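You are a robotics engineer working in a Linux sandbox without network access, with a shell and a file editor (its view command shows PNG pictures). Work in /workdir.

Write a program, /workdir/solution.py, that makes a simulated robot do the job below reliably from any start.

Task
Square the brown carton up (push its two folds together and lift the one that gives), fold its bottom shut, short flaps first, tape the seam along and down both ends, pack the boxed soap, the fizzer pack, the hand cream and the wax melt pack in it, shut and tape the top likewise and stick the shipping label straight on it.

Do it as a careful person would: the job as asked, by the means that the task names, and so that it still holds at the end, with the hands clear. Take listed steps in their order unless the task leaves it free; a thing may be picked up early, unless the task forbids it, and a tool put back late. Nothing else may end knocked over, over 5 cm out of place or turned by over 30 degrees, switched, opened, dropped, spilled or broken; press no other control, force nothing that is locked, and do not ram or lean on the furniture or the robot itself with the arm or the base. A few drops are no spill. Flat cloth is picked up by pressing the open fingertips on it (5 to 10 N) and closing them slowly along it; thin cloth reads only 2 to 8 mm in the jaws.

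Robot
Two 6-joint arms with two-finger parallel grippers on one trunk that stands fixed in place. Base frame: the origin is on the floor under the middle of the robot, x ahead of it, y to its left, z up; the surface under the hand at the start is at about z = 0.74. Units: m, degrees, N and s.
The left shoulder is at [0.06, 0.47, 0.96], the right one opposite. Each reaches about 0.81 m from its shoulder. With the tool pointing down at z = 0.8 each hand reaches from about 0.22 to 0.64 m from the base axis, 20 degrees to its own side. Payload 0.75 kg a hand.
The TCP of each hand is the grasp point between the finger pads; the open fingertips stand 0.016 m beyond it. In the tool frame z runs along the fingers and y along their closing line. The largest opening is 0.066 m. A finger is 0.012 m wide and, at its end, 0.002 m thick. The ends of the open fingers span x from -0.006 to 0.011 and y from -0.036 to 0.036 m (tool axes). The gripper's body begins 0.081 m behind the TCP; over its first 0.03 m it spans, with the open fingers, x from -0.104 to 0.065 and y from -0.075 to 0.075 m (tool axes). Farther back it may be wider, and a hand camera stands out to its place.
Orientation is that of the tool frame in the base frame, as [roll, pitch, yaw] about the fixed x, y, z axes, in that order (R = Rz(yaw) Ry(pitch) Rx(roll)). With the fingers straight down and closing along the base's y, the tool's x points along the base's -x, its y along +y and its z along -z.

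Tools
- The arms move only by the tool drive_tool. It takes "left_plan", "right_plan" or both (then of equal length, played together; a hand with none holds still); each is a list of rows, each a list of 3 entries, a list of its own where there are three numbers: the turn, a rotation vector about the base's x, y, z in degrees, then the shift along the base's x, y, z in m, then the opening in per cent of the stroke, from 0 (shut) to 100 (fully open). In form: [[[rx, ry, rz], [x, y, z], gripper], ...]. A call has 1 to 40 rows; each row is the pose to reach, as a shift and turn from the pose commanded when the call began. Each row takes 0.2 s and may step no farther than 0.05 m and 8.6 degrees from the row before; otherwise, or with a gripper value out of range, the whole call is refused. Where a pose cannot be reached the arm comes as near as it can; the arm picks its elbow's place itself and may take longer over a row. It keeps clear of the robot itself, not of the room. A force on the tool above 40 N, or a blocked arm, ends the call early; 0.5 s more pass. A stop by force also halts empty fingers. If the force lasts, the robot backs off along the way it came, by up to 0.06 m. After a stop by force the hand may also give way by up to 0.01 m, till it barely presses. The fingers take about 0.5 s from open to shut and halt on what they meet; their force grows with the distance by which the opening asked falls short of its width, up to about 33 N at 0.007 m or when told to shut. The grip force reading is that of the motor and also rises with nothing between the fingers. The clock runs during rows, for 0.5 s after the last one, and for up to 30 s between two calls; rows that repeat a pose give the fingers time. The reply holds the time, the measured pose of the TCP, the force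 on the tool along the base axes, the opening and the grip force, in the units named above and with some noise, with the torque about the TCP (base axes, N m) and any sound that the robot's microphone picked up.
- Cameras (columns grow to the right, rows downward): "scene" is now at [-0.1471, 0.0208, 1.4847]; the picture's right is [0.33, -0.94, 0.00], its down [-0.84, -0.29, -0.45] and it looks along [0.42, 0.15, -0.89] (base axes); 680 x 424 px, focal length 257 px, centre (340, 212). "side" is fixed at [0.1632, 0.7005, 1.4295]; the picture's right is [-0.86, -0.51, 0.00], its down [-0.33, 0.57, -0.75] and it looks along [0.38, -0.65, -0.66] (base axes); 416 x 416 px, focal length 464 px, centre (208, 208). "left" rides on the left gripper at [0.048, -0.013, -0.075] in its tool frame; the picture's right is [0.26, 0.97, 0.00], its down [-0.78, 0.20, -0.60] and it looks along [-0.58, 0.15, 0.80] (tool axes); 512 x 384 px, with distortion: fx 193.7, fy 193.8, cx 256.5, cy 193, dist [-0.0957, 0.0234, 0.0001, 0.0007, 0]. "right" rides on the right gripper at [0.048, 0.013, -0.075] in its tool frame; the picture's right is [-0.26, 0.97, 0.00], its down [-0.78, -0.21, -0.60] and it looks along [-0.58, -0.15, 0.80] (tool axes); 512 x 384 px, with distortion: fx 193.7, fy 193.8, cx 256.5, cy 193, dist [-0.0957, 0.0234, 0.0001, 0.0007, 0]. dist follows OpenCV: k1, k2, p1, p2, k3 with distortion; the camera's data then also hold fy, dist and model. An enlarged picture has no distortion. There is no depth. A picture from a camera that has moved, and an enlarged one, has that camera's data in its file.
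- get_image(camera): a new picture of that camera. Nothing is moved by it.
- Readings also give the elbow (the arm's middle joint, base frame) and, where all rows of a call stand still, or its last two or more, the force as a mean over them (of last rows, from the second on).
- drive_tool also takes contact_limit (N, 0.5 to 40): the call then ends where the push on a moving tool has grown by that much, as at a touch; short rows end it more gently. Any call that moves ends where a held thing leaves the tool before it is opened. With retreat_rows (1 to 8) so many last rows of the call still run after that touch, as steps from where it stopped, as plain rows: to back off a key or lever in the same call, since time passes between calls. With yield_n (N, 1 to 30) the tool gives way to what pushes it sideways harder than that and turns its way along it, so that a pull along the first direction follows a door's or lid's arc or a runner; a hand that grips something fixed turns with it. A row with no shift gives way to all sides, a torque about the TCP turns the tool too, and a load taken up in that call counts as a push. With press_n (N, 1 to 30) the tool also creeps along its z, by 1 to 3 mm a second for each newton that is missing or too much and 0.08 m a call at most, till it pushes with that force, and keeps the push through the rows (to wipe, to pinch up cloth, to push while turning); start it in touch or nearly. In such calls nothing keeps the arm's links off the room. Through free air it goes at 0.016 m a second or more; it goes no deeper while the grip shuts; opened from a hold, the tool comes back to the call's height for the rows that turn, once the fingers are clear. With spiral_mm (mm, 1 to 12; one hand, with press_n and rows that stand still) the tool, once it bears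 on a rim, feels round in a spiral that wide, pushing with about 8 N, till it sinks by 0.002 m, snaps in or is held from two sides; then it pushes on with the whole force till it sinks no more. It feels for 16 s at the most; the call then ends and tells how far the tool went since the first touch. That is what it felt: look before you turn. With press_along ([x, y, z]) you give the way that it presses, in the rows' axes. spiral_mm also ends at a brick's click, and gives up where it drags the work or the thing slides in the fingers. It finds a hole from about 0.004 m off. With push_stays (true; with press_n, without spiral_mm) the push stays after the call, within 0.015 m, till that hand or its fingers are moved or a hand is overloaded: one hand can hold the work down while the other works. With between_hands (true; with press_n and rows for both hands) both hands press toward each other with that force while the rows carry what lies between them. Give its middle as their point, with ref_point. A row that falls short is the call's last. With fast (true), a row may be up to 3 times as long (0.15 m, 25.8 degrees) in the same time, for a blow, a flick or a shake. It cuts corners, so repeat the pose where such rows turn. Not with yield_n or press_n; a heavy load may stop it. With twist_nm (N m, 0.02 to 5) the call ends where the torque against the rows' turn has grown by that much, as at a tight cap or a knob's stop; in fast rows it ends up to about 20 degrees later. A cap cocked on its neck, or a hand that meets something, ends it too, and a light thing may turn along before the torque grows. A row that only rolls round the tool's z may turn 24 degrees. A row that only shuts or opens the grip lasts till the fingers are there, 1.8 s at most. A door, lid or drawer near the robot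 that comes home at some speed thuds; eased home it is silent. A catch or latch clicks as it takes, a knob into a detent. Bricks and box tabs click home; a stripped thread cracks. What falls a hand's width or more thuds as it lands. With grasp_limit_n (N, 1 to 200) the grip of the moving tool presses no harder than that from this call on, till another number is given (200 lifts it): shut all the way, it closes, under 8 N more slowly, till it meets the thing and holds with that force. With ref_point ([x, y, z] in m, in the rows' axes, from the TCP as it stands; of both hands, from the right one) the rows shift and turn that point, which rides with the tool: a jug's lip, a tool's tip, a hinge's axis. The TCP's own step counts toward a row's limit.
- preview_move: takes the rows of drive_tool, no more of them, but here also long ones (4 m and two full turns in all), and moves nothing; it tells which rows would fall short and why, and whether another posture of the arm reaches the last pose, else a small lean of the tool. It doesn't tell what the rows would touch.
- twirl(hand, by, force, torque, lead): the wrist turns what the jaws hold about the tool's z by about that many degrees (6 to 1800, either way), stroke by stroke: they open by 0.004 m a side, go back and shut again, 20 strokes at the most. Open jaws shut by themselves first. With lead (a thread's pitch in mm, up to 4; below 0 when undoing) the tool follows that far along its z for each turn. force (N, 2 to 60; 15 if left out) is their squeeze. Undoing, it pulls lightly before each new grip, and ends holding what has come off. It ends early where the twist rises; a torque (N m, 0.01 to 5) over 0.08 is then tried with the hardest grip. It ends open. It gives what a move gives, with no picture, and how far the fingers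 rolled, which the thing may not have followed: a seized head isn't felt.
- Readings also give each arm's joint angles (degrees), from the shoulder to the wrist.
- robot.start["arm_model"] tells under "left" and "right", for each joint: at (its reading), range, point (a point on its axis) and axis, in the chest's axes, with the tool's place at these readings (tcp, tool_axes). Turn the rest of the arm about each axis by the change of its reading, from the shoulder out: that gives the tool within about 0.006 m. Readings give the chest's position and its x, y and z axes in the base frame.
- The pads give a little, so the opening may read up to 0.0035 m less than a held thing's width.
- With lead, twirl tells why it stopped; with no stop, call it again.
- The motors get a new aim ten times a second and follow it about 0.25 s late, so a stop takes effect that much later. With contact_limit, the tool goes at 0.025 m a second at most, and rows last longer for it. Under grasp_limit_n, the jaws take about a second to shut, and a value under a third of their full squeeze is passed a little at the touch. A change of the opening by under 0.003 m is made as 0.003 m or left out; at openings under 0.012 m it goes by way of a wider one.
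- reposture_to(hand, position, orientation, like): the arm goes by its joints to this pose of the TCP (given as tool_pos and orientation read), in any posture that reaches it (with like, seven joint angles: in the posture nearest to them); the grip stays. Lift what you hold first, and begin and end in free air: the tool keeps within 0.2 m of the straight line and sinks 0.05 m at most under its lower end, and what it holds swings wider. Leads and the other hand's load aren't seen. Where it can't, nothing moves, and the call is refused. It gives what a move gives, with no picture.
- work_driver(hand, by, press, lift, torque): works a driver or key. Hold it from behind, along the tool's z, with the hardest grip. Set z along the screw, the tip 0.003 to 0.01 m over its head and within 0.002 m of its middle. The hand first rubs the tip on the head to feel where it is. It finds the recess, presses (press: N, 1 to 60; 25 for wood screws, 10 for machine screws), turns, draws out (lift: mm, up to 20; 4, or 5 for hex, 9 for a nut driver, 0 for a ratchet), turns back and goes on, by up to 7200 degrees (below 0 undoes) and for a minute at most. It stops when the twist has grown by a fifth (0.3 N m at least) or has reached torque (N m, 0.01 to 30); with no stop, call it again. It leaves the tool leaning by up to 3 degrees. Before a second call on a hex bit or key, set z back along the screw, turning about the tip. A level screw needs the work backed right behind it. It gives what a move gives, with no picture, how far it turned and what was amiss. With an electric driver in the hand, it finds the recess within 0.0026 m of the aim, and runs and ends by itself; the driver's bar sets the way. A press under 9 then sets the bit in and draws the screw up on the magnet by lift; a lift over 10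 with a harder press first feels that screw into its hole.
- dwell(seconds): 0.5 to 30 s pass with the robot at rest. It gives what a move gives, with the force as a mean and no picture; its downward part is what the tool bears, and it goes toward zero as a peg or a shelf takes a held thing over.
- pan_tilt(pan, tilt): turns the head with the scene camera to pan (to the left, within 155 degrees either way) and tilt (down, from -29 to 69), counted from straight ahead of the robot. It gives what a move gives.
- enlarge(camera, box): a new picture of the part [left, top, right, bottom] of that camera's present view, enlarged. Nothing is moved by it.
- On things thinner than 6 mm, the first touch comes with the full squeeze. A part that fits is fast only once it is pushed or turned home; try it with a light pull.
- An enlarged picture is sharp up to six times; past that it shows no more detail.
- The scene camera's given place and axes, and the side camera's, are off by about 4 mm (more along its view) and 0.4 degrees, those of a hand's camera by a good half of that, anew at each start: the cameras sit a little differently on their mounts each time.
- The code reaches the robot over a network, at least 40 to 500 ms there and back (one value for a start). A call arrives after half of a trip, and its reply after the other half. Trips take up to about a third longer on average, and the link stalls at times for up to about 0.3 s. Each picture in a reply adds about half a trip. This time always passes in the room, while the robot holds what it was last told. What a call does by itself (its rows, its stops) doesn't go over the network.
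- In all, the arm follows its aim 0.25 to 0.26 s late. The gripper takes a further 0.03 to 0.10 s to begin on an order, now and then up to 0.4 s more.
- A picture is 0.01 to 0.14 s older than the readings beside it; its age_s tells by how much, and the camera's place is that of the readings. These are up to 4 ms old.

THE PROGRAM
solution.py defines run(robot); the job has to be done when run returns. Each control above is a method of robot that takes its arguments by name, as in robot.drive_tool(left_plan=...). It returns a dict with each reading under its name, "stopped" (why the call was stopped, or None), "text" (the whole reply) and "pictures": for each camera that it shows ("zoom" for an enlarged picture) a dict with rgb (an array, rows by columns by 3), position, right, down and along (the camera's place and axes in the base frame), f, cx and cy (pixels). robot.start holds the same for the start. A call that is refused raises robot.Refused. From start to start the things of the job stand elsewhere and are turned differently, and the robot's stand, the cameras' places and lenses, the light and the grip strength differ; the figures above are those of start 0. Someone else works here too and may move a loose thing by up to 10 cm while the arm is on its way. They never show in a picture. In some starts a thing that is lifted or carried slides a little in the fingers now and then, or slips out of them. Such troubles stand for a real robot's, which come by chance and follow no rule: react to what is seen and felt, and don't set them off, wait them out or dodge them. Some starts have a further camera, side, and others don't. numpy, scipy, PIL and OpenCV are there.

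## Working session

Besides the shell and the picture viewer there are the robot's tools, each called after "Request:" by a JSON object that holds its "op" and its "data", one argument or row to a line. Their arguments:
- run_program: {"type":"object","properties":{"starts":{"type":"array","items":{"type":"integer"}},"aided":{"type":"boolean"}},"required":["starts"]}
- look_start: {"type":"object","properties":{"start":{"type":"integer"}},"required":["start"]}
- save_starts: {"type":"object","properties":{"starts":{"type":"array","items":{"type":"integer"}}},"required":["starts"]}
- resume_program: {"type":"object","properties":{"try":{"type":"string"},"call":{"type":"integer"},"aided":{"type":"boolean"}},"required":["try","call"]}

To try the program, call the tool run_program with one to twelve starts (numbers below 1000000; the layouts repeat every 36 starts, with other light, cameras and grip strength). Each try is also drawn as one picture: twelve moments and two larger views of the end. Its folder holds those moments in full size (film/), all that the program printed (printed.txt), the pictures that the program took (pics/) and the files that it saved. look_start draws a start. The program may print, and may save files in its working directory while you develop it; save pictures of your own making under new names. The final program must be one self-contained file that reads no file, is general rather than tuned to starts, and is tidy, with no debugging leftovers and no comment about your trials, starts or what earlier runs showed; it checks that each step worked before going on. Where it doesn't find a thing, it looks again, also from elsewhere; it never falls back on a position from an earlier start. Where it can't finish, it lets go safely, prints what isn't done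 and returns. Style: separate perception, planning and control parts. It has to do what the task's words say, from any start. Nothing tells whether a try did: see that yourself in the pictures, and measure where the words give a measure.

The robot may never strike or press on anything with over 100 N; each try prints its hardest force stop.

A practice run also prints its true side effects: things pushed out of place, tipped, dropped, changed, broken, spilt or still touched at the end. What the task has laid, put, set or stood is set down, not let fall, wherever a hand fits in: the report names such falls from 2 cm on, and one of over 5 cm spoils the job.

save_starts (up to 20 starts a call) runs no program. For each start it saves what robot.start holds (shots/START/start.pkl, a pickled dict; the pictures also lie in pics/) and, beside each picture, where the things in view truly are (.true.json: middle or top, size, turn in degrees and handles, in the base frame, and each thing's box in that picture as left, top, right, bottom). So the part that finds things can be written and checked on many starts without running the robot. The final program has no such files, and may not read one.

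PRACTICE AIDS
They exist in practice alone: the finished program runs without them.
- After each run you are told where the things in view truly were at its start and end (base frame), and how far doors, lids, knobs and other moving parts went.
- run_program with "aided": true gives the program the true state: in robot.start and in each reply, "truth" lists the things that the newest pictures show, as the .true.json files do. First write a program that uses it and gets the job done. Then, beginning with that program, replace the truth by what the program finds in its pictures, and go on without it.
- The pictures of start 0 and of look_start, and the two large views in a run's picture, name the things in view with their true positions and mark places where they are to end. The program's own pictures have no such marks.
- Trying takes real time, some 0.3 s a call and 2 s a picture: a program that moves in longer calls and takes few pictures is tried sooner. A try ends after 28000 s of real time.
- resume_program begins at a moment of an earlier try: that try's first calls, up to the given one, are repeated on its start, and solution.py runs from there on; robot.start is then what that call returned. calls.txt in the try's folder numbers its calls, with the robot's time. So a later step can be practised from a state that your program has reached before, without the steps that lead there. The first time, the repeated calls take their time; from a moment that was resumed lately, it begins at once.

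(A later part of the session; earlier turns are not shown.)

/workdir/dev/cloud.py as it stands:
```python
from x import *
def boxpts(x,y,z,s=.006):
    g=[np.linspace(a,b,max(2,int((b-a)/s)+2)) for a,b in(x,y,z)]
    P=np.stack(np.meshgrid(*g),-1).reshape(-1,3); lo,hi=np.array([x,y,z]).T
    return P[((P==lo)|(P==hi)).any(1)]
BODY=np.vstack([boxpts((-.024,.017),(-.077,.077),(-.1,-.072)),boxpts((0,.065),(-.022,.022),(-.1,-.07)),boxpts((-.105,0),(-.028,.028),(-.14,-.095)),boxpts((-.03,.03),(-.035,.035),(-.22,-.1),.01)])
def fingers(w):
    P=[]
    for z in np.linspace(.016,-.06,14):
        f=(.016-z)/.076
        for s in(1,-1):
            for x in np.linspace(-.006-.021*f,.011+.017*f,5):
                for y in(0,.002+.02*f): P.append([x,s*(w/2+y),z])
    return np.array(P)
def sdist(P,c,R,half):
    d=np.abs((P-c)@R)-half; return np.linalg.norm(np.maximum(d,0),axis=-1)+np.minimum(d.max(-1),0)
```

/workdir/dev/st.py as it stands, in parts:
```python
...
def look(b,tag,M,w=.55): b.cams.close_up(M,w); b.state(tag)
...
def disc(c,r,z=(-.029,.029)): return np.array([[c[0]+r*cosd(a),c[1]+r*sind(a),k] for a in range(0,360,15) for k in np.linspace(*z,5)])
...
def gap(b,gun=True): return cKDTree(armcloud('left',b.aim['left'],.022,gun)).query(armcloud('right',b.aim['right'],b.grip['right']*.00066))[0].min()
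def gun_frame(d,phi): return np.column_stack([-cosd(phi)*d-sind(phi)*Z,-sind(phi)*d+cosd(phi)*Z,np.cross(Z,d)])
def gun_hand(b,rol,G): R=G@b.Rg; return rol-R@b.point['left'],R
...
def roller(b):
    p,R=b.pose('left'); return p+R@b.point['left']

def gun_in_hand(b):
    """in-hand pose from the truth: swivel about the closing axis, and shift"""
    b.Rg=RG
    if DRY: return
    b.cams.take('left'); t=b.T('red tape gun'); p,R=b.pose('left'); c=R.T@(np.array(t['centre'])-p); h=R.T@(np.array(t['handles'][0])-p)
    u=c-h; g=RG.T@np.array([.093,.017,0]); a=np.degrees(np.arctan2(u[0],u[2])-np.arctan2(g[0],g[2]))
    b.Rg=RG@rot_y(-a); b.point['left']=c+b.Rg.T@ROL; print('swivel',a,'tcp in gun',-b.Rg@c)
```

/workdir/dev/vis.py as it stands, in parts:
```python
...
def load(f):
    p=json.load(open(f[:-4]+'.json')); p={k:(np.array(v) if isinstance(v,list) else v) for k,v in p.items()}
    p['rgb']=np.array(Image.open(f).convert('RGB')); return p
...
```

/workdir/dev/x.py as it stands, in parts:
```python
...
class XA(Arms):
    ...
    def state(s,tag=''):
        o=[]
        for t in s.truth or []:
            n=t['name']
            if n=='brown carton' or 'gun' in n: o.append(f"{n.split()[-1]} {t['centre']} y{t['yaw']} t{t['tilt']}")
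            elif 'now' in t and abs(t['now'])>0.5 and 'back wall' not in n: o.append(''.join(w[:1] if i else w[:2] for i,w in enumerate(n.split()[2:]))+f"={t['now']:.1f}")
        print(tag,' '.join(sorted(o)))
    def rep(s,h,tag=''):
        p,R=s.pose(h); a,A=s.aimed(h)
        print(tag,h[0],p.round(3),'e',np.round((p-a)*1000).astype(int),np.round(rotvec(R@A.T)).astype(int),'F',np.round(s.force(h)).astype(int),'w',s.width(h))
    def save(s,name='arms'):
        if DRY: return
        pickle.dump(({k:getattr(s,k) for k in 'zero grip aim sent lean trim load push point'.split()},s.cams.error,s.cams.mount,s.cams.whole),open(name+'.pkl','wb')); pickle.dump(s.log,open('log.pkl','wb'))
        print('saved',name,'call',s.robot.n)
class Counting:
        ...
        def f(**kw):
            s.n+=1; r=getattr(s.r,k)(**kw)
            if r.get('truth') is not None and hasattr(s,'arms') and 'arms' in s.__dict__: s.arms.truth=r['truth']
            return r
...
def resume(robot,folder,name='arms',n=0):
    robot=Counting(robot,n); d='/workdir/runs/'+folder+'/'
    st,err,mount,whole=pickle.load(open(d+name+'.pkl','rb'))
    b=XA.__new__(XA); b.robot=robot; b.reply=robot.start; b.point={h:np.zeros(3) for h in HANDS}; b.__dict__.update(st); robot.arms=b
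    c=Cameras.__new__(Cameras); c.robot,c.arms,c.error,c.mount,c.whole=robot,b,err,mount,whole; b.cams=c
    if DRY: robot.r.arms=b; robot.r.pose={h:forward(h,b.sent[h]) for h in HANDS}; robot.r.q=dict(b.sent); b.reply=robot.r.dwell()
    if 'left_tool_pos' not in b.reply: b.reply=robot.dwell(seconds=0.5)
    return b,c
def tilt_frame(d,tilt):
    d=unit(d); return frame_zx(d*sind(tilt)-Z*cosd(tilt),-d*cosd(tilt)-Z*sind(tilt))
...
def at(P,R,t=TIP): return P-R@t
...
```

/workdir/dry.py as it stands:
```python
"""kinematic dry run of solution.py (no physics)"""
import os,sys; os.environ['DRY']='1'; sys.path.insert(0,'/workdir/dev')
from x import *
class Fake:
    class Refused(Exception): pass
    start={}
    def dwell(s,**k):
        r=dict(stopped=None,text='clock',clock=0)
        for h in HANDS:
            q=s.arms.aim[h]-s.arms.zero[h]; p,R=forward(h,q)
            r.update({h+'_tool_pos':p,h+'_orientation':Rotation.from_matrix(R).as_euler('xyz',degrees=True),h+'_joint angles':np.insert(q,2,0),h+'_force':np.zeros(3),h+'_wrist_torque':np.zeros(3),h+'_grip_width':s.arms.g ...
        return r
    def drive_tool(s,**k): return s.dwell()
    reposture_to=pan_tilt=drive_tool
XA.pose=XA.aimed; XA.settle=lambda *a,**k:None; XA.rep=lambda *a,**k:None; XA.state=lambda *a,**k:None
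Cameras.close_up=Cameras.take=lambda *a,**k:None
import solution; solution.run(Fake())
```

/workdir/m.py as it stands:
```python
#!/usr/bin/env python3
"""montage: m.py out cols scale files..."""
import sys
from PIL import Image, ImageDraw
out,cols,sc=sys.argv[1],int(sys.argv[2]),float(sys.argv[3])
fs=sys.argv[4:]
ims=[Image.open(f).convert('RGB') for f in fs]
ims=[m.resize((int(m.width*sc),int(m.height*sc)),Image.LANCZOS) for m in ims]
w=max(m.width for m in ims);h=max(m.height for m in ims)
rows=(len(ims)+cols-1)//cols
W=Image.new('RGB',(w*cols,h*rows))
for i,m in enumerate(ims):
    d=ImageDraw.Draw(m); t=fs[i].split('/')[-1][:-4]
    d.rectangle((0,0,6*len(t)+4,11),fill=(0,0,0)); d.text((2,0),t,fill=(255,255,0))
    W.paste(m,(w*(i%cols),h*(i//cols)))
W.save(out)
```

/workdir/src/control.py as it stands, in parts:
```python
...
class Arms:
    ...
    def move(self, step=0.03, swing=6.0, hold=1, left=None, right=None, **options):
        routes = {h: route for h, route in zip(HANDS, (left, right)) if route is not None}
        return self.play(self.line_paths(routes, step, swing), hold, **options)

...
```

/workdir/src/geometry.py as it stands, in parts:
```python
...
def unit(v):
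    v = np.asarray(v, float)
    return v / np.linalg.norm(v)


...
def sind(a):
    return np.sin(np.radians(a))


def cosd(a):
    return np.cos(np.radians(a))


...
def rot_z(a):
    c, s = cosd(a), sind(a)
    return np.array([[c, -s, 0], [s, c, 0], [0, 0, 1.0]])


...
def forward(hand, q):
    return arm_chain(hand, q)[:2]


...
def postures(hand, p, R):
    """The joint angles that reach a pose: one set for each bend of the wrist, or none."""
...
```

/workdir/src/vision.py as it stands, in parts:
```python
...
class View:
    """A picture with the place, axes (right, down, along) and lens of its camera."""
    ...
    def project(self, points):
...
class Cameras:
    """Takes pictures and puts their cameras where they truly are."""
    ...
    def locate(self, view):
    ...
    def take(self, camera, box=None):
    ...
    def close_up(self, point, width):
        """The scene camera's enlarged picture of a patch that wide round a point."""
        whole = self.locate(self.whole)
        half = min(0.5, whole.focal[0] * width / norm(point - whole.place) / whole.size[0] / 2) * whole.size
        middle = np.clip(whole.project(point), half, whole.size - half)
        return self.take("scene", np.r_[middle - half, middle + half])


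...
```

Request:
{"op": "resume_program", "data": {
  "try": "050_start2",
  "call": 145,
  "aided": true
}}

```text
start 2: the program ran to its end; ended at 386 s after 38 calls; force stops 0; side effects: order carton back bottom is still touched; order carton front bottom is still touched; tape gun is still touched; picture: runs/052_start2/film.png
truly, at the start (base frame, m): brown carton middle [0.343, 0.183, 0.742], turned -87.0 degrees; boxed soap middle [0.705, 0.406, 0.763], turned 171.0 degrees; brown carton inside top [0.298, 0.18, 0.818], turned -87.0 degrees; fizzer pack middle [0.603, 0.423, 0.767], turned 171.0 degrees; hand cream middle [0.69, 0.325, 0.764], turned 171.0 degrees; wax melt pack middle [0.587, 0.344, 0.761], turned 171.0 degrees; shipping label middle [0.366, -0.224, 0.815], turned -88.0 degrees; pink rosette middle [0.488, 0.524, 0.786], turned -90.0 degrees; brown carton back bottom flap middle [0.262, 0.028, 0.751], turned to 0.0 degrees (shut 90.0, open 0.0); brown carton back wall middle [0.351, 0.033, 0.751], turned to 178.0 degrees (shut 90.0, open 0.0); hat box price card middle [0.562, 0.52, 0.783], turned -90.0 degrees; brown carton back top flap middle [0.44, 0.038, 0.751], turned to 0.0 degrees (shut 90.0, open 0.0); brown carton front bottom flap middle [0.254, 0.178, 0.742], turned to 0.0 degrees (shut 90.0, open 0.0); brown carton left bottom flap middle [0.256, 0.213, 0.748], turned to 0.0 degrees (shut 90.0, open 0.0); greeting card pick middle [0.628, 0.522, 0.805], turned -90.0 degrees; brown carton left wall middle [0.341, 0.218, 0.748], turned to 2.0 degrees (shut 90.0, open 0.0)
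truly, at the end (base frame, m): brown carton middle [0.274, 0.114, 0.866], turned -137.0 degrees; boxed soap middle [0.705, 0.406, 0.763], turned 171.0 degrees; brown carton inside top [0.326, 0.057, 0.911], turned -137.0 degrees; fizzer pack middle [0.603, 0.423, 0.767], turned 171.0 degrees; hand cream middle [0.69, 0.325, 0.764], turned 171.0 degrees; wax melt pack middle [0.587, 0.344, 0.761], turned 171.0 degrees; shipping label middle [0.366, -0.224, 0.815], turned -88.0 degrees; brown carton left bottom flap middle [0.383, 0.108, 0.913], turned to 90.0 degrees (shut 90.0, open 0.0); red tape gun middle [0.169, -0.087, 1.004], turned 47.0 degrees; brown carton back bottom flap middle [0.357, 0.033, 0.917], turned to 90.3 degrees (shut 90.0, open 0.0); brown carton front bottom flap middle [0.3, 0.086, 0.917], turned to 90.3 degrees (shut 90.0, open 0.0); brown carton left wall middle [0.41, 0.135, 0.866], turned to 92.4 degrees (shut 90.0, open 0.0); brown carton back wall middle [0.382, 0.005, 0.866], turned to 87.6 degrees (shut 90.0, open 0.0); brown carton right bottom flap middle [0.273, 0.011, 0.913], turned to 90.0 degrees (shut 90.0, open 0.0); brown carton left top flap middle [0.41, 0.135, 0.782], turned to 0.0 degrees (shut 90.0, open 0.0); brown carton front top flap middle [0.274, 0.114, 0.778], turned to 0.4 degrees (shut 90.0, open 0.0)
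truly, parts that move: brown carton back bottom flap turns from 90 (shut) to 0 (open) degrees: 0 at the start, 0 to 90.3 on the way, 90.3 at the end; brown carton back wall turns from 90 (shut) to 0 (open) degrees: 178 at the start, 87.6 to 178 on the way, 87.6 at the end; brown carton back top flap turns from 90 (shut) to 0 (open) degrees: 0 at the start, 0 to 1.3 on the way, 1.3 at the end; brown carton front bottom flap turns from 90 (shut) to 0 (open) degrees: 0 at the start, 0 to 90.3 on the way, 90.3 at the end; brown carton left bottom flap turns from 90 (shut) to 0 (open) degrees: 0 at the start, 0 to 90 on the way, 90 at the end; brown carton left wall turns from 90 (shut) to 0 (open) degrees: 2 at the start, 2 to 92.4 on the way, 92.4 at the end; brown carton right bottom flap turns from 90 (shut) to 0 (open) degrees: 89.6 at the start, 89.6 to 90 on the way, 90 at the end; brown carton right wall turns from 90 (shut) to 0 (open) degrees: 87.4 at the start, 87.4 to 87.4 on the way, 87.4 at the end
 l [0.568 0.029 0.771] e [1 0 5] [0 0 0] F [-4  3  3] w 0.0496
 l [0.569 0.029 0.77 ] e [ 3 -1  4] [0 0 0] F [1 2 2] w 0.0218
 l [0.526 0.179 1.032] e [ 0 -1  3] [ 0 -1  0] F [ 6 -2 -5] w 0.0217
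{'centre': [0.547, 0.133, 1.029], 'size': [0.307, 0.125, 0.058], 'yaw': -77.0, 'tilt': 4, 'foot_top_z': [0.989, 1.07], 'handles': [[0.509, 0.22, 1.036]]}
swivel -4.694833888148765 tcp in gun [-0.0497 -0.0099 -0.0005]
swivel -4.371170258260433 tcp in gun [-0.052  -0.0241 -0.0075]
saved gun call 165
0.09512739899039926 [ 65.  46.  35. -13.  67.  23.]
 r [0.38  0.109 0.94 ] e [-1  1  0] [0 0 0] F [ 1  1 10] w 0.0651
held babf=86.5 carton [0.28, 0.119, 0.866] y-137.0 t90 frbf=84.9 gun [0.15, 0.179, 1.064] y-144.0 t89 lebf=89.6 lew=87.4 ribf=89.6
0.10101126310287177
 r [0.382 0.109 0.937] e [ 1  0 -3] [0 0 0] F [ 0  1 12] w 0.0659
yawed babf=90.0 batf=1.3 carton [0.274, 0.114, 0.866] y-137.0 t90 frbf=90.0 gun [0.15, 0.179, 1.064] y-144.0 t89 lebf=89.7 lew=92.4 ribf=89.7
0.13904012429326018 [ 56.  48.  45.  21.  58. -39.]
0.13455882475629055
0.12432375303594677
0.056337351511540366
 l [ 0.192 -0.078  1.057] e [-2  0 -1] [0 0 0] F [-1  1 -6] w 0.0217
swivel -5.002704043794761 tcp in gun [-0.052  -0.0247 -0.0087]
ready babf=90.3 batf=1.3 carton [0.274, 0.114, 0.866] y-137.0 t90 frbf=90.3 gun [0.169, -0.087, 1.004] y47.0 t90 lebf=90.0 lew=92.4 ribf=90.0
(array([0.328 , 0.0595, 0.913 ]), array([0.7357, 0.6773, 0.    ]), array([ 0.6773, -0.7357,  0.    ]))
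saved ready call 183
```

```bash
cd /workdir; ls runs/052_start2/pics | grep png; cat runs/052_start2/pics/$(ls runs/052_start2/pics | grep left.json | head -1) | head -c 700; cat dev/vis.py | head -40; python3 -c "
import pickle,numpy as np
np.set_printoptions(precision=4,suppress=True)
s,e,m,w=pickle.load(open('runs/052_start2/ready.pkl','rb')) if 0 else (None,)*4
import sys; sys.path.insert(0,'dev'); from x import *
s,e,m,w=pickle.load(open('runs/052_start2/ready.pkl','rb')); print(s['zero'],e)"
```

```text
184_zoom.png
198_zoom.png
199_left.png
203_left.png
206_left.png
214_zoom.png
216_zoom.png
225_left.png
226_zoom.png
{"position": [0.5638, 0.05, 0.8494], "right": [-0.9259, -0.328, 0.1872], "down": [-0.3627, 0.9104, -0.1991], "along": [-0.105, -0.2523, -0.9619], "f": 193.7, "cx": 256.5, "cy": 193.0, "fy": 193.8, "dist": [-0.0957, 0.0234, 0.0001, 0.0007, 0], "model": "radial", "age_s": 0.019}import numpy as np, json, cv2
from PIL import Image
def load(f):
    p=json.load(open(f[:-4]+'.json')); p={k:(np.array(v) if isinstance(v,list) else v) for k,v in p.items()}
    p['rgb']=np.array(Image.open(f).convert('RGB')); return p
def project(p,P):
    d=np.asarray(P,float)-p['position']; z=d@p['along']; x=d@p['right']/z; y=d@p['down']/z
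    if 'dist' in p:
        k1,k2,p1,p2,k3=p['dist']; r=x*x+y*y; s=1+k1*r+k2*r*r+k3*r**3
        x,y=x*s+2*p1*x*y+p2*(r+2*x*x),y*s+p1*(r+2*y*y)+2*p2*x*y
    return np.stack([p['cx']+p['f']*x,p['cy']+p.get('fy',p['f'])*y],-1)
def ray(p,uv):
    uv=np.asarray(uv,float); x=(uv[...,0]-p['cx'])/p['f']; y=(uv[...,1]-p['cy'])/p.get('fy',p['f'])
    if 'dist' in p:
        q=cv2.undistortPoints(np.stack([x,y],-1).reshape(-1,1,2),np.eye(3),np.array(p['dist'],float)).reshape(uv.shape); x,y=q[...,0],q[...,1]
    return x[...,None]*p['right']+y[...,None]*p['down']+p['along']
def onplane(p,uv,z):
    d=ray(p,uv); return p['position']+d*((z-p['position'][2])/d[...,2])[...,None]
def rect(p,z,x0,x1,y0,y1,res=0.0005):
    X,Y=np.meshgrid(np.arange(x1,x0,-res),np.arange(y1,y0,-res),indexing='ij')
    uv=project(p,np.stack([X,Y,np.full_like(X,z)],-1)).astype(np.float32)
    return cv2.remap(p['rgb'],uv[...,0]-0.5,uv[...,1]-0.5,cv2.INTER_CUBIC)
{'left': array([-0.7063, -0.3592,  0.2965,  1.6935, -2.2016,  0.6813]), 'right': array([-0.6289, -0.1918, -0.0016,  1.7129, -1.5391,  0.9139])} {'left': array([-0.0023,  0.0013, -0.0039, -0.04  ,  0.3684, -0.0158]), 'right': array([ 0.0058,  0.0007, -0.0004,  0.1211,  0.0678,  0.0202]), 'scene': array([ 0.0006,  0.0004, -0.0014,  0.3033, -0.0065, -0.3584])}
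```

```bash
cd /workdir; cat > dev/off.py <<'E'
"""offline access to saved pictures with a run's calibration"""
from st import *
import json
from PIL import Image
class Off:
    def __init__(s,pk):
        st,err,mount,whole=pickle.load(open('/workdir/runs/'+pk,'rb'))
        a=XA.__new__(XA); a.__dict__.update(st); c=Cameras.__new__(Cameras); c.arms,c.error,c.mount,c.whole=a,err,mount,whole; s.c=c; s.a=a
    def view(s,f,cam=None,bend=1):
        if not f.startswith('/'): f='/workdir/runs/'+f
        p=json.load(open(f[:-4]+'.json')); p['rgb']=np.array(Image.open(f).convert('RGB'))
        cam=cam or ('left' if 'left' in f else 'right' if 'right' in f else 'scene'); v=View(cam,p)
        if cam in HANDS:
            offset,axes=s.c.mount[cam]; R=v.axes@axes.T; v.joints=postures(cam,v.place-R@offset,R)[0 if bend>0 else 1]
        return s.c.locate(v)
def draw(v,P,scale=2,col=(0,255,0),im=None):
    if im is None: im=cv2.resize(v.rgb,None,fx=scale,fy=scale,interpolation=cv2.INTER_CUBIC)
    for u in v.project(np.reshape(P,(-1,3))):
        if np.abs(u).max()<5000: cv2.circle(im,tuple((u*scale*4).round().astype(int)),4,col,-1,cv2.LINE_AA,2)
    return im
def show(ims,f='/tmp/a.png',cols=2):
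    h=max(i.shape[0] for i in ims); w=max(i.shape[1] for i in ims); rows=(len(ims)+cols-1)//cols; W=np.zeros((h*rows,w*min(cols,len(ims)),3),np.uint8)
    for k,i in enumerate(ims): W[k//cols*h:k//cols*h+i.shape[0],k%cols*w:k%cols*w+i.shape[1]]=i
    Image.fromarray(W).save(f)
E
cat > /tmp/t.py <<'E'
import sys; sys.path.insert(0,'/workdir/dev')
from off import *
o=Off('052_start2/ready.pkl'); G=rot_z(-77); g=np.array([.594,-.013,.769])
M=np.vstack([disc((.037,.009),.054,(.023,.023)),disc((.141,-.051),.012,(.025,.025)),[[x,y,.014] for x in np.linspace(-.154,-.024,14) for y in(-.028,-.007)]])
ims=[]
v=o.view('052_start2/pics/199_left.png'); im=draw(v,g+M@G.T,1.4)
p,R=forward('left',v.joints+o.a.zero['left']); F=fingers(.0218); F=F[F[:,2]>.01]; draw(v,p+F@R.T,1.4,(0,255,255),im); ims.append(im)
v=o.view('052_start2/pics/198_zoom.png'); im=draw(v,g+M@G.T,1); draw(v,p+fingers(.0218)@R.T,1,(0,255,255),im); ims.append(im)
ims.append(draw(o.view('052_start2/pics/225_left.png'),[[9,9,9]],1.4)); ims.append(o.view('052_start2/pics/226_zoom.png').rgb)
show(ims)
E
python3 /tmp/t.py
```

```text
(no output)
```

View /tmp/a.png

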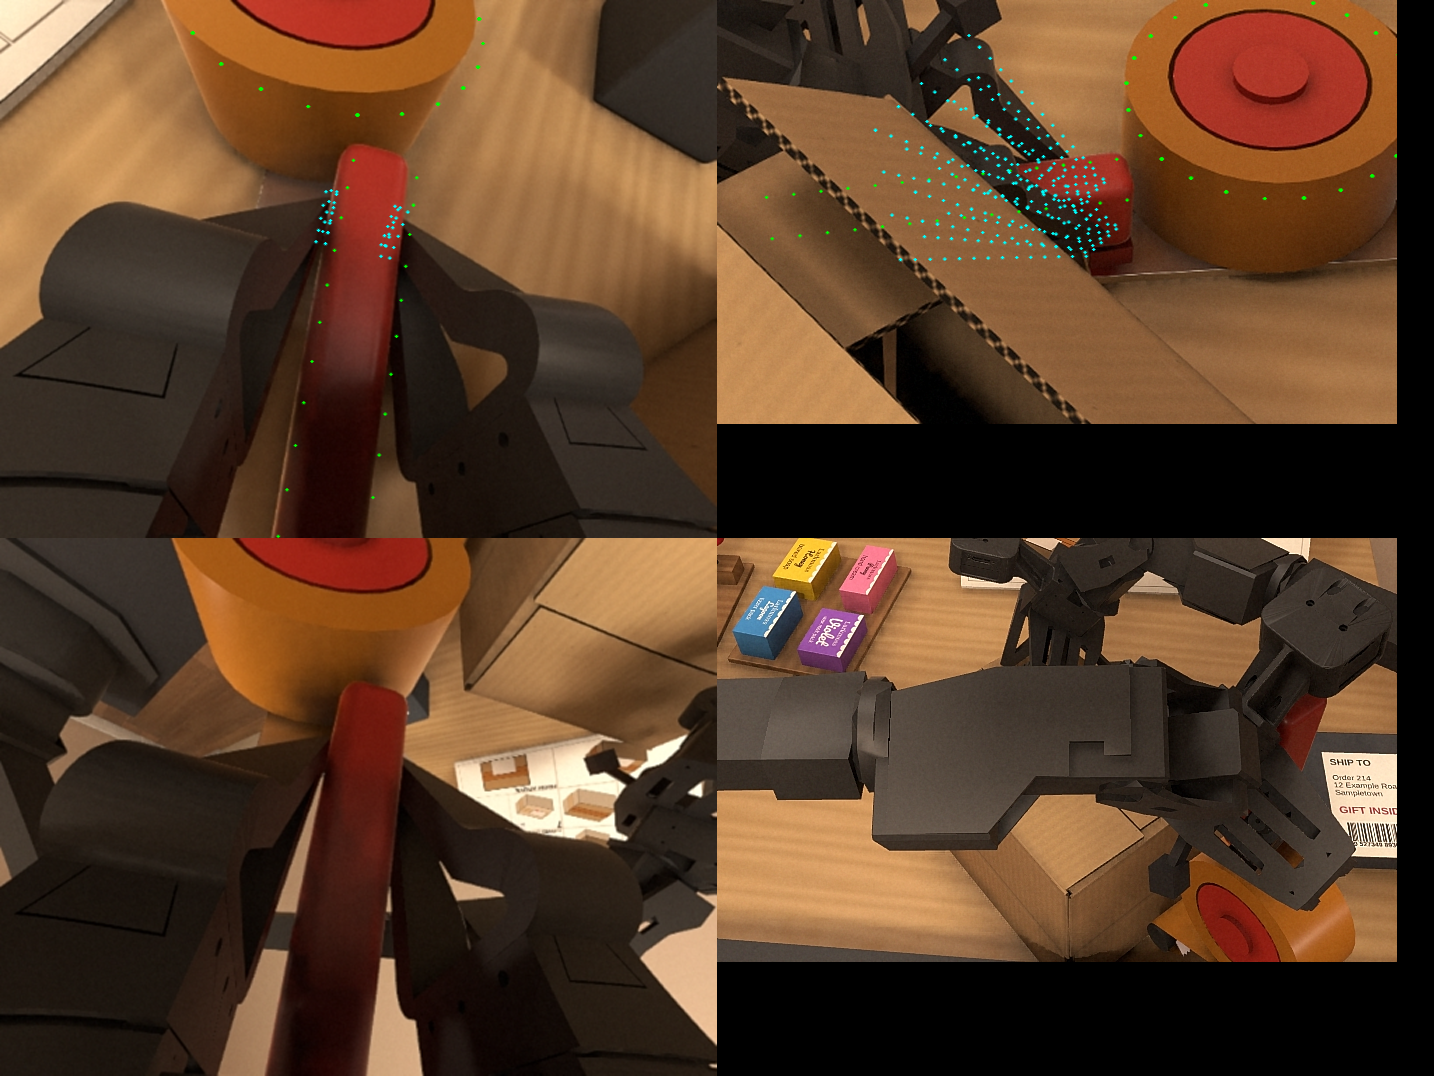

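```bash
cd /workdir
cat > solution.py <<'E'
import sys; sys.path.insert(0,'/workdir/dev')
from st import *
def run(robot):
    b,c=resume(robot,'052_start2','ready',183); gun_in_hand(b)
    M=np.array([.3275,.058,.9205]); d=unit([.7357,.6773,0]); w=np.cross(d,Z)
    def L(s,z,phi,F=(0,0),y=0): return (*gun_hand(b,M+s*d+z*Z+y*w,gun_frame(d,phi)),0,F[0]*d+F[1]*Z)
    def step(rows,tag):
        ok=b.move(left=rows,step=.004,swing=3,hold=2); r=roller(b)-M
        print(tag,'roller',np.round([r@d*1000,r@w*1000,r[2]*1000],1),'gap',round(gap(b),3)); b.rep('left'); c.close_up(M+r,.25); b.state(); c.take('side') if 0 else robot.get_image(camera='side')
        if not ok: raise SystemExit
    step([L(-.1255,-.055,90,(6,0))],'touch')
    step([L(-.1255,-.0,90,(6,0))],'up')
    step([L(-.1135-.012*cosd(a),.012*sind(a),90-a/18,(6*cosd(a),-10*sind(a))) for a in(20,45,70,90)],'edge')
    step([L(-.06,.012,80,(2,-12))],'top')
    print([t for t in b.truth or [] if 'tape' in t['name']])
    b.save()
E
python3 dry.py
```

```text
touch roller [-125.5   -0.   -55. ] gap 0.068Traceback (most recent call last):
  File "/workdir/dry.py", line 17, in <module>
    import solution; solution.run(Fake())
                     ~~~~~~~~~~~~^^^^^^^^
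  File "/workdir/solution.py", line 11, in run
    step([L(-.1255,-.055,90,(6,0))],'touch')
    ~~~~^^^^^^^^^^^^^^^^^^^^^^^^^^^^^^^^^^^^
  File "/workdir/solution.py", line 9, in step
    print(tag,'roller',np.round([r@d*1000,r@w*1000,r[2]*1000],1),'gap',round(gap(b),3)); b.rep('left'); c.close_up(M+r,.25); b.state(); c.take('side') if 0 else robot.get_image(camera='side')
                                                                                                                                                                 ^^^^^^^^^^^^^^^
AttributeError: 'Fake' object has no attribute 'get_image'
```

Request:
{"op": "resume_program", "data": {
  "try": "052_start2",
  "call": 183,
  "aided": true
}}

```text
start 2: the program ran to its end; ended at 401 s after 13 calls; force stops 0; side effects: order carton back bottom is still touched; order carton front bottom is still touched; tape gun is still touched; picture: runs/053_start2/film.png
truly, at the start (base frame, m): brown carton middle [0.343, 0.183, 0.742], turned -87.0 degrees; boxed soap middle [0.705, 0.406, 0.763], turned 171.0 degrees; brown carton inside top [0.298, 0.18, 0.818], turned -87.0 degrees; fizzer pack middle [0.603, 0.423, 0.767], turned 171.0 degrees; hand cream middle [0.69, 0.325, 0.764], turned 171.0 degrees; wax melt pack middle [0.587, 0.344, 0.761], turned 171.0 degrees; shipping label middle [0.366, -0.224, 0.815], turned -88.0 degrees; pink rosette middle [0.488, 0.524, 0.786], turned -90.0 degrees; brown carton back bottom flap middle [0.262, 0.028, 0.751], turned to 0.0 degrees (shut 90.0, open 0.0); brown carton back wall middle [0.351, 0.033, 0.751], turned to 178.0 degrees (shut 90.0, open 0.0); hat box price card middle [0.562, 0.52, 0.783], turned -90.0 degrees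; brown carton back top flap middle [0.44, 0.038, 0.751], turned to 0.0 degrees (shut 90.0, open 0.0); brown carton front bottom flap middle [0.254, 0.178, 0.742], turned to 0.0 degrees (shut 90.0, open 0.0); brown carton left bottom flap middle [0.256, 0.213, 0.748], turned to 0.0 degrees (shut 90.0, open 0.0); greeting card pick middle [0.628, 0.522, 0.805], turned -90.0 degrees; brown carton left wall middle [0.341, 0.218, 0.748], turned to 2.0 degrees (shut 90.0, open 0.0)
truly, at the end (base frame, m): brown carton middle [0.277, 0.121, 0.867], turned -140.0 degrees; boxed soap middle [0.705, 0.406, 0.763], turned 171.0 degrees; brown carton inside top [0.326, 0.062, 0.911], turned -140.0 degrees; fizzer pack middle [0.603, 0.423, 0.767], turned 171.0 degrees; hand cream middle [0.69, 0.325, 0.764], turned 171.0 degrees; wax melt pack middle [0.587, 0.344, 0.761], turned 171.0 degrees; shipping label middle [0.366, -0.224, 0.815], turned -88.0 degrees; brown carton left bottom flap middle [0.386, 0.11, 0.913], turned to 90.0 degrees (shut 90.0, open 0.0); brown carton back bottom flap middle [0.356, 0.037, 0.917], turned to 90.3 degrees (shut 90.0, open 0.0); brown carton front bottom flap middle [0.301, 0.092, 0.917], turned to 90.3 degrees (shut 90.0, open 0.0); red tape gun middle [0.231, -0.019, 1.059], turned -152.0 degrees; brown carton left wall middle [0.414, 0.136, 0.866], turned to 92.4 degrees (shut 90.0, open 0.0); brown carton back wall middle [0.381, 0.008, 0.867], turned to 87.6 degrees (shut 90.0, open 0.0); brown carton right bottom flap middle [0.271, 0.018, 0.913], turned to 90.0 degrees (shut 90.0, open 0.0); brown carton left top flap middle [0.414, 0.136, 0.782], turned to 0.0 degrees (shut 90.0, open 0.0); brown carton front top flap middle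 [0.277, 0.121, 0.778], turned to 0.1 degrees (shut 90.0, open 0.0)
truly, parts that move: brown carton back bottom flap turns from 90 (shut) to 0 (open) degrees: 0 at the start, 0 to 90.3 on the way, 90.3 at the end; brown carton back wall turns from 90 (shut) to 0 (open) degrees: 178 at the start, 87.6 to 178 on the way, 87.6 at the end; brown carton back top flap turns from 90 (shut) to 0 (open) degrees: 0 at the start, 0 to 2.4 on the way, 2.4 at the end; brown carton front bottom flap turns from 90 (shut) to 0 (open) degrees: 0 at the start, 0 to 90.3 on the way, 90.3 at the end; brown carton left bottom flap turns from 90 (shut) to 0 (open) degrees: 0 at the start, 0 to 90 on the way, 90 at the end; brown carton left wall turns from 90 (shut) to 0 (open) degrees: 2 at the start, 2 to 92.4 on the way, 92.4 at the end; brown carton right bottom flap turns from 90 (shut) to 0 (open) degrees: 89.6 at the start, 89.6 to 90 on the way, 90 at the end; brown carton right wall turns from 90 (shut) to 0 (open) degrees: 87.4 at the start, 87.4 to 87.4 on the way, 87.4 at the end
swivel -4.471505692972656 tcp in gun [-0.0547 -0.0251 -0.0086]
touch roller [-117.1    4.9  -55.3] gap 0.048
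 l [ 0.228 -0.05   1.061] e [ 6  1 -1] [ 0 -1  0] F [ -1 -10  -2] w 0.0219
 babf=90.3 batf=1.3 carton [0.274, 0.114, 0.866] y-137.0 t90 frbf=90.3 gun [0.204, -0.061, 1.005] y-125.0 t90 lebf=90.0 lew=92.4 ribf=90.0
  TEXT ['heard: rip, rip']
up roller [-109.7    5.2    5.3] gap 0.038
 l [ 0.233 -0.046  1.121] e [11  5  5] [ 1 -1  0] F [-3  5 -7] w 0.0221
 babf=90.3 batf=1.3 carton [0.274, 0.114, 0.866] y-137.0 t90 frbf=90.3 gun [0.209, -0.058, 1.066] y-126.0 t90 lebf=90.0 lew=92.4 ribf=90.0
  TEXT ['heard: rip']
edge roller [-118.7  -10.8   -9.4] gap 0.029
 l [ 0.238 -0.035  1.108] e [ -5  -4 -22] [3 2 0] F [  1 -10  -1] w 0.0219
 babf=90.3 batf=1.3 carton [0.274, 0.114, 0.866] y-137.0 t90 frbf=90.3 gun [0.208, -0.048, 1.054] y-163.0 t87 lebf=90.0 lew=92.4 ribf=90.0
  TEXT ['heard: rip']
top roller [-97.2 -18.2 -10. ] gap 0.01
 l [ 0.268 -0.001  1.106] e [-27 -17 -23] [ 1  4 -2] F [ -5 -14  -1] w 0.0236
 babf=90.3 batf=2.4 carton [0.277, 0.121, 0.867] y-140.0 t90 frbf=90.3 gun [0.231, -0.019, 1.059] y-152.0 t85 lebf=90.0 lew=92.4 ribf=90.0
[{'name': 'red tape gun', 'centre': [0.231, -0.019, 1.059], 'size': [0.307, 0.125, 0.058], 'yaw': -152.0, 'tilt': 85, 'foot_top_z': [0.891, 1.226], 'handles': [[0.269, 0.007, 1.141]]}]
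saved arms call 192
```

```bash
cd /workdir; sed -i 's/reposture_to=pan_tilt=drive_tool/reposture_to=pan_tilt=get_image=drive_tool/' dry.py; ls runs/053_start2/pics | grep png; python3 m.py /tmp/a.png 2 1 $(ls runs/053_start2/pics/*zoom.png | tail -4) $(ls runs/053_start2/pics/*side.png | tail -2)
```

```text
227_zoom.png
228_left.png
230_zoom.png
231_side.png
233_zoom.png
234_side.png
236_zoom.png
237_side.png
240_zoom.png
241_side.png
```

View /tmp/a.png

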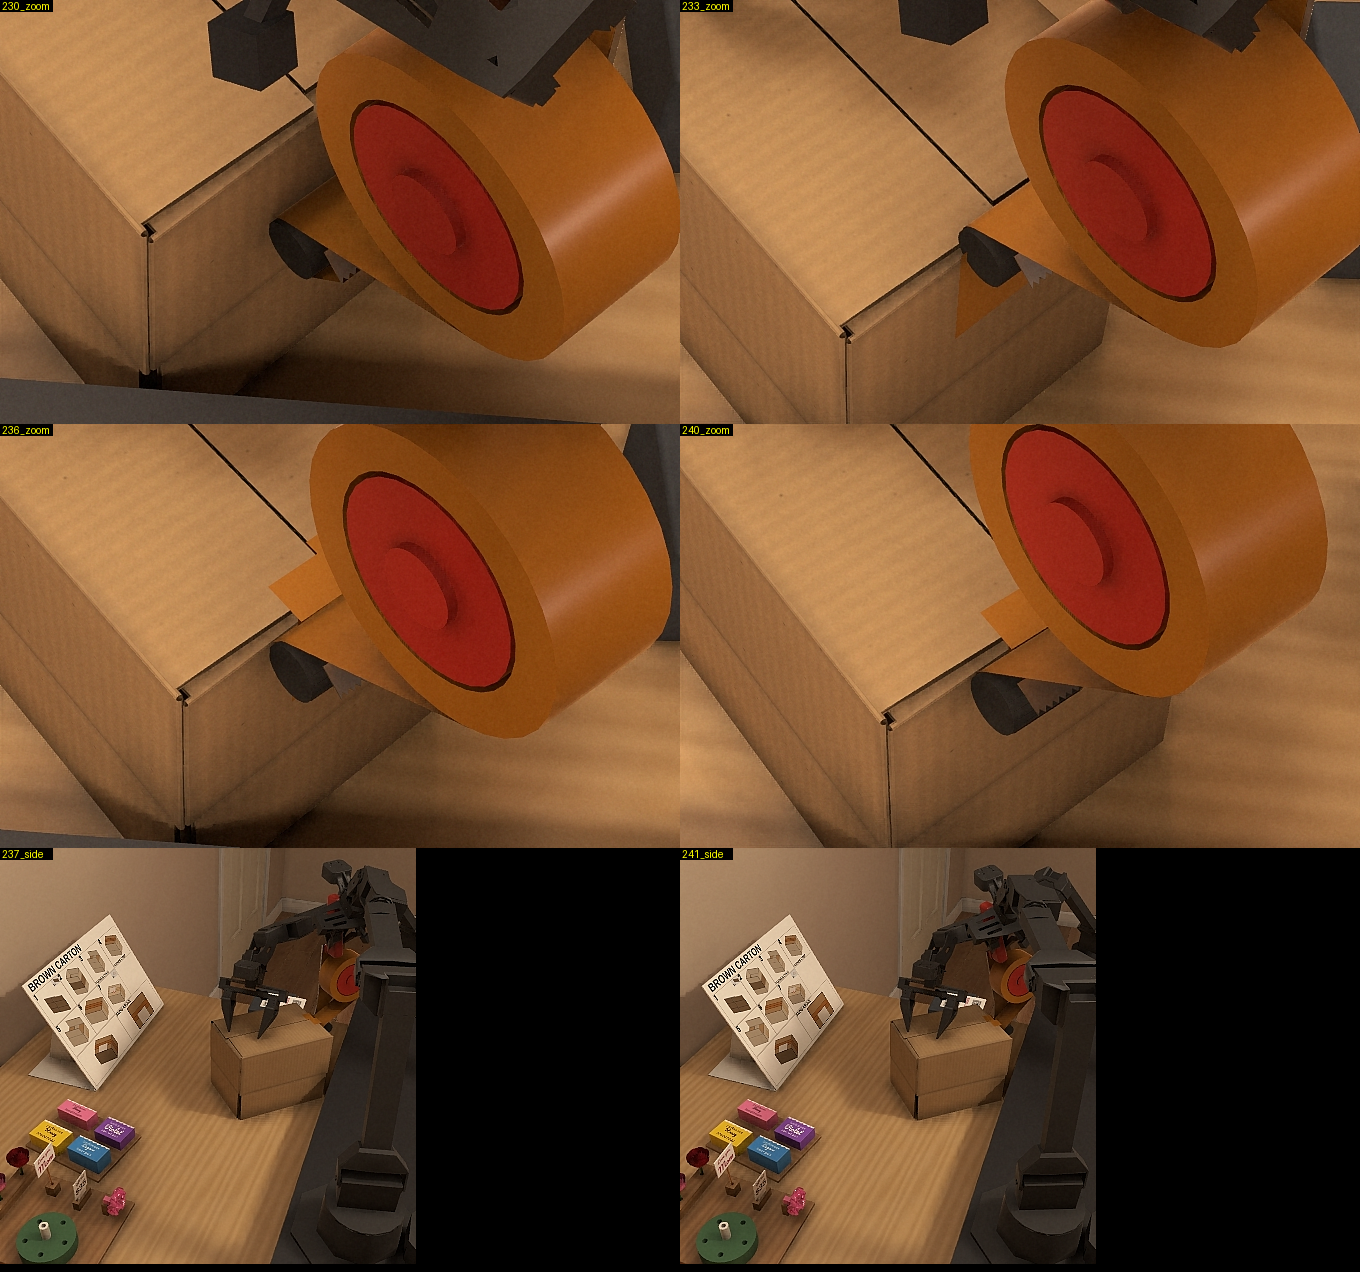

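```bash
cd /workdir
cat > solution.py <<'E'
import sys; sys.path.insert(0,'/workdir/dev')
from st import *
def run(robot):
    b,c=resume(robot,'052_start2','ready',183); gun_in_hand(b)
    M=np.array([.3275,.058,.9205]); d=unit([.7357,.6773,0]); w=np.cross(d,Z)
    def L(s,z,phi,F=(0,0),y=0): return (*gun_hand(b,M+s*d+z*Z+y*w,gun_frame(d,phi)),0,F[0]*d+F[1]*Z)
    TM=np.array([.011,0,.016])
    def H(s,z,F=0,yaw=0,y=0): RR=rot_z(yaw)@tilt_frame(d,35); return (at(M+s*d+z*Z+y*w,RR,TM),RR,100,-F*Z)
    def step(rows,tag):
        ok=b.move(left=rows,step=.004,swing=3,hold=2); r=roller(b)-M
        print(tag,'roller',np.round([r@d*1000,r@w*1000,r[2]*1000],1),'gap',round(gap(b),3)); c.close_up(M+r,.3); b.state(); robot.get_image(camera='side')
        if not ok: raise SystemExit
    step([L(-.1255,-.055,90,(5,0)),L(-.1255,.004,90,(4,1)),L(-.12,.015,90,(2,1)),L(-.10,.015,90,(2,-1)),L(-.085,.012,90,(3,-10)),L(-.06,.012,90,(3,-12))],'top')
    b.move(right=[H(.07,.002,0,45),H(.07,.02,0,45),H(.07,.05,0,45,.12),H(-.03,.08,0,30,.17)],step=.01); look(b,'let go',M,.4); b.save('top')
    step([L(.0,.012,70,(3,-12))],'mid')
    step([L(.085,.012,45,(3,-12))],'far')
    b.move(right=[H(-.06,.03,0,0,0)]); b.move(right=[H(-.06,0,12,0,0)],step=.005); b.save('far')
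    step([L(.11,.012,45,(3,-6)),L(.128,.008,45,(2,0)),L(.13,-.008,45,(-1,-1)),L(.1255,-.02,45,(-5,-2)),L(.1255,-.055,45,(-5,-2))],'down'); b.save('down')
    step([L(.1255,-.055,60,(-5,0))],'60')
    step([L(.1255,-.055,75,(-5,0))],'75')
    b.save()
E
python3 dry.py
```

```text
top roller [-60.  -0.  12.] gap 0.032
mid roller [ 0. -0. 12.] gap 0.099
far roller [85.  0. 12.] gap 0.157
down roller [125.5  -0.  -55. ] gap 0.162
60 roller [125.5  -0.  -55. ] gap 0.133
75 roller [125.5  -0.  -55. ] gap 0.104
```

Request:
{"op": "resume_program", "data": {
  "try": "052_start2",
  "call": 183,
  "aided": true
}}

```text
start 2: the program ran to its end; ended at 443 s after 25 calls; force stops 0; side effects: order carton back bottom is still touched; order carton front bottom is still touched; tape gun is still touched; picture: runs/054_start2/film.png
truly, at the start (base frame, m): brown carton middle [0.343, 0.183, 0.742], turned -87.0 degrees; boxed soap middle [0.705, 0.406, 0.763], turned 171.0 degrees; brown carton inside top [0.298, 0.18, 0.818], turned -87.0 degrees; fizzer pack middle [0.603, 0.423, 0.767], turned 171.0 degrees; hand cream middle [0.69, 0.325, 0.764], turned 171.0 degrees; wax melt pack middle [0.587, 0.344, 0.761], turned 171.0 degrees; shipping label middle [0.366, -0.224, 0.815], turned -88.0 degrees; pink rosette middle [0.488, 0.524, 0.786], turned -90.0 degrees; brown carton back bottom flap middle [0.262, 0.028, 0.751], turned to 0.0 degrees (shut 90.0, open 0.0); brown carton back wall middle [0.351, 0.033, 0.751], turned to 178.0 degrees (shut 90.0, open 0.0); hat box price card middle [0.562, 0.52, 0.783], turned -90.0 degrees; brown carton back top flap middle [0.44, 0.038, 0.751], turned to 0.0 degrees (shut 90.0, open 0.0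); brown carton front bottom flap middle [0.254, 0.178, 0.742], turned to 0.0 degrees (shut 90.0, open 0.0); brown carton left bottom flap middle [0.256, 0.213, 0.748], turned to 0.0 degrees (shut 90.0, open 0.0); greeting card pick middle [0.628, 0.522, 0.805], turned -90.0 degrees; brown carton left wall middle [0.341, 0.218, 0.748], turned to 2.0 degrees (shut 90.0, open 0.0)
truly, at the end (base frame, m): brown carton middle [0.272, 0.117, 0.866], turned -137.0 degrees; boxed soap middle [0.705, 0.406, 0.763], turned 171.0 degrees; brown carton inside top [0.323, 0.06, 0.911], turned -137.0 degrees; fizzer pack middle [0.603, 0.423, 0.767], turned 171.0 degrees; hand cream middle [0.69, 0.325, 0.764], turned 171.0 degrees; wax melt pack middle [0.587, 0.344, 0.761], turned 171.0 degrees; shipping label middle [0.366, -0.224, 0.815], turned -88.0 degrees; brown carton right bottom flap middle [0.27, 0.014, 0.913], turned to 90.0 degrees (shut 90.0, open 0.0); brown carton front bottom flap middle [0.297, 0.088, 0.917], turned to 90.3 degrees (shut 90.0, open 0.0); brown carton right wall middle [0.244, -0.014, 0.866], turned to 92.4 degrees (shut 90.0, open 0.0); red tape gun middle [0.421, 0.137, 1.025], turned -134.0 degrees; brown carton back bottom flap middle [0.354, 0.036, 0.917], turned to 90.3 degrees (shut 90.0, open 0.0); brown carton back wall middle [0.38, 0.008, 0.866], turned to 87.6 degrees (shut 90.0, open 0.0); brown carton left bottom flap middle [0.381, 0.111, 0.913], turned to 90.0 degrees (shut 90.0, open 0.0); brown carton right top flap middle [0.244, -0.013, 0.781], turned to -0.0 degrees (shut 90.0, open 0.0); brown carton front top flap middle [0.273, 0.115, 0.778], turned to 2.9 degrees (shut 90.0, open 0.0)
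truly, parts that move: brown carton back bottom flap turns from 90 (shut) to 0 (open) degrees: 0 at the start, 0 to 90.3 on the way, 90.3 at the end; brown carton back wall turns from 90 (shut) to 0 (open) degrees: 178 at the start, 87.6 to 178 on the way, 87.6 at the end; brown carton back top flap turns from 90 (shut) to 0 (open) degrees: 0 at the start, 0 to 0 on the way, 0 at the end; brown carton front bottom flap turns from 90 (shut) to 0 (open) degrees: 0 at the start, 0 to 90.3 on the way, 90.3 at the end; brown carton left bottom flap turns from 90 (shut) to 0 (open) degrees: 0 at the start, 0 to 90 on the way, 90 at the end; brown carton left wall turns from 90 (shut) to 0 (open) degrees: 2 at the start, 2 to 92.4 on the way, 92.4 at the end; brown carton right bottom flap turns from 90 (shut) to 0 (open) degrees: 90 at the start, 90 to 90 on the way, 90 at the end; brown carton left top flap turns from 90 (shut) to 0 (open) degrees: 0 at the start, 0 to 0 on the way, 0 at the end
swivel -4.471505692972656 tcp in gun [-0.0547 -0.0251 -0.0086]
  TEXT ['heard: rip, rip']
top roller [-52.3   2.1  11.2] gap 0.021
 babf=90.3 carton [0.274, 0.114, 0.866] y-137.0 t90 frbf=90.3 gun [0.252, -0.015, 1.071] y45.0 t90 lebf=90.0 lew=92.4 ribf=90.0
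let go babf=90.3 carton [0.274, 0.114, 0.866] y-137.0 t90 frbf=90.3 gun [0.253, -0.014, 1.071] y42.0 t90 lebf=90.0 lew=92.4 ribf=90.0 riw=92.4
saved top call 189
  TEXT ['heard: rip, rip, rip']
mid roller [ 9.7  2.9 12.6] gap 0.088
 babf=90.3 carton [0.274, 0.114, 0.866] y-137.0 t90 frbf=90.3 gun [0.334, 0.061, 1.081] y-138.0 t90 lebf=90.0 lew=92.4 ribf=90.0 riw=92.4
far roller [95.5 -2.1  2.8] gap 0.153
 babf=90.3 carton [0.274, 0.114, 0.866] y-137.0 t90 frbf=90.3 gun [0.442, 0.164, 1.06] y-139.0 t90 lebf=90.0 lew=92.4 ribf=90.0 riw=92.4
saved far call 196
  TEXT ['heard: rip, snap, rip, snap']
down roller [118.1   0.6 -54.1] gap 0.163
 babf=90.3 carton [0.272, 0.116, 0.866] y-137.0 t90 frbf=90.3 frtf=2.9 gun [0.466, 0.179, 0.992] y-139.0 t88 lebf=90.0 ribf=90.0 riw=92.4
saved down call 198
60 roller [125.5   4.9 -48.2] gap 0.133
 babf=90.3 carton [0.272, 0.116, 0.866] y-137.0 t90 frbf=90.3 frtf=2.9 gun [0.446, 0.161, 1.012] y-136.0 t90 lebf=90.0 ribf=90.0 riw=92.4
75 roller [129.2   8.9 -40.1] gap 0.105
 babf=90.3 carton [0.272, 0.117, 0.866] y-137.0 t90 frbf=90.3 frtf=2.9 gun [0.421, 0.137, 1.025] y-134.0 t90 lebf=90.0 ribf=90.0 riw=92.4
saved arms call 202
```

```bash
cd /workdir; python3 m.py /tmp/a.png 2 1 $(ls runs/054_start2/pics/*zoom.png | tail -7 | head -5) $(ls runs/054_start2/pics/*side.png | tail -1)
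```

```text
(no output)
```

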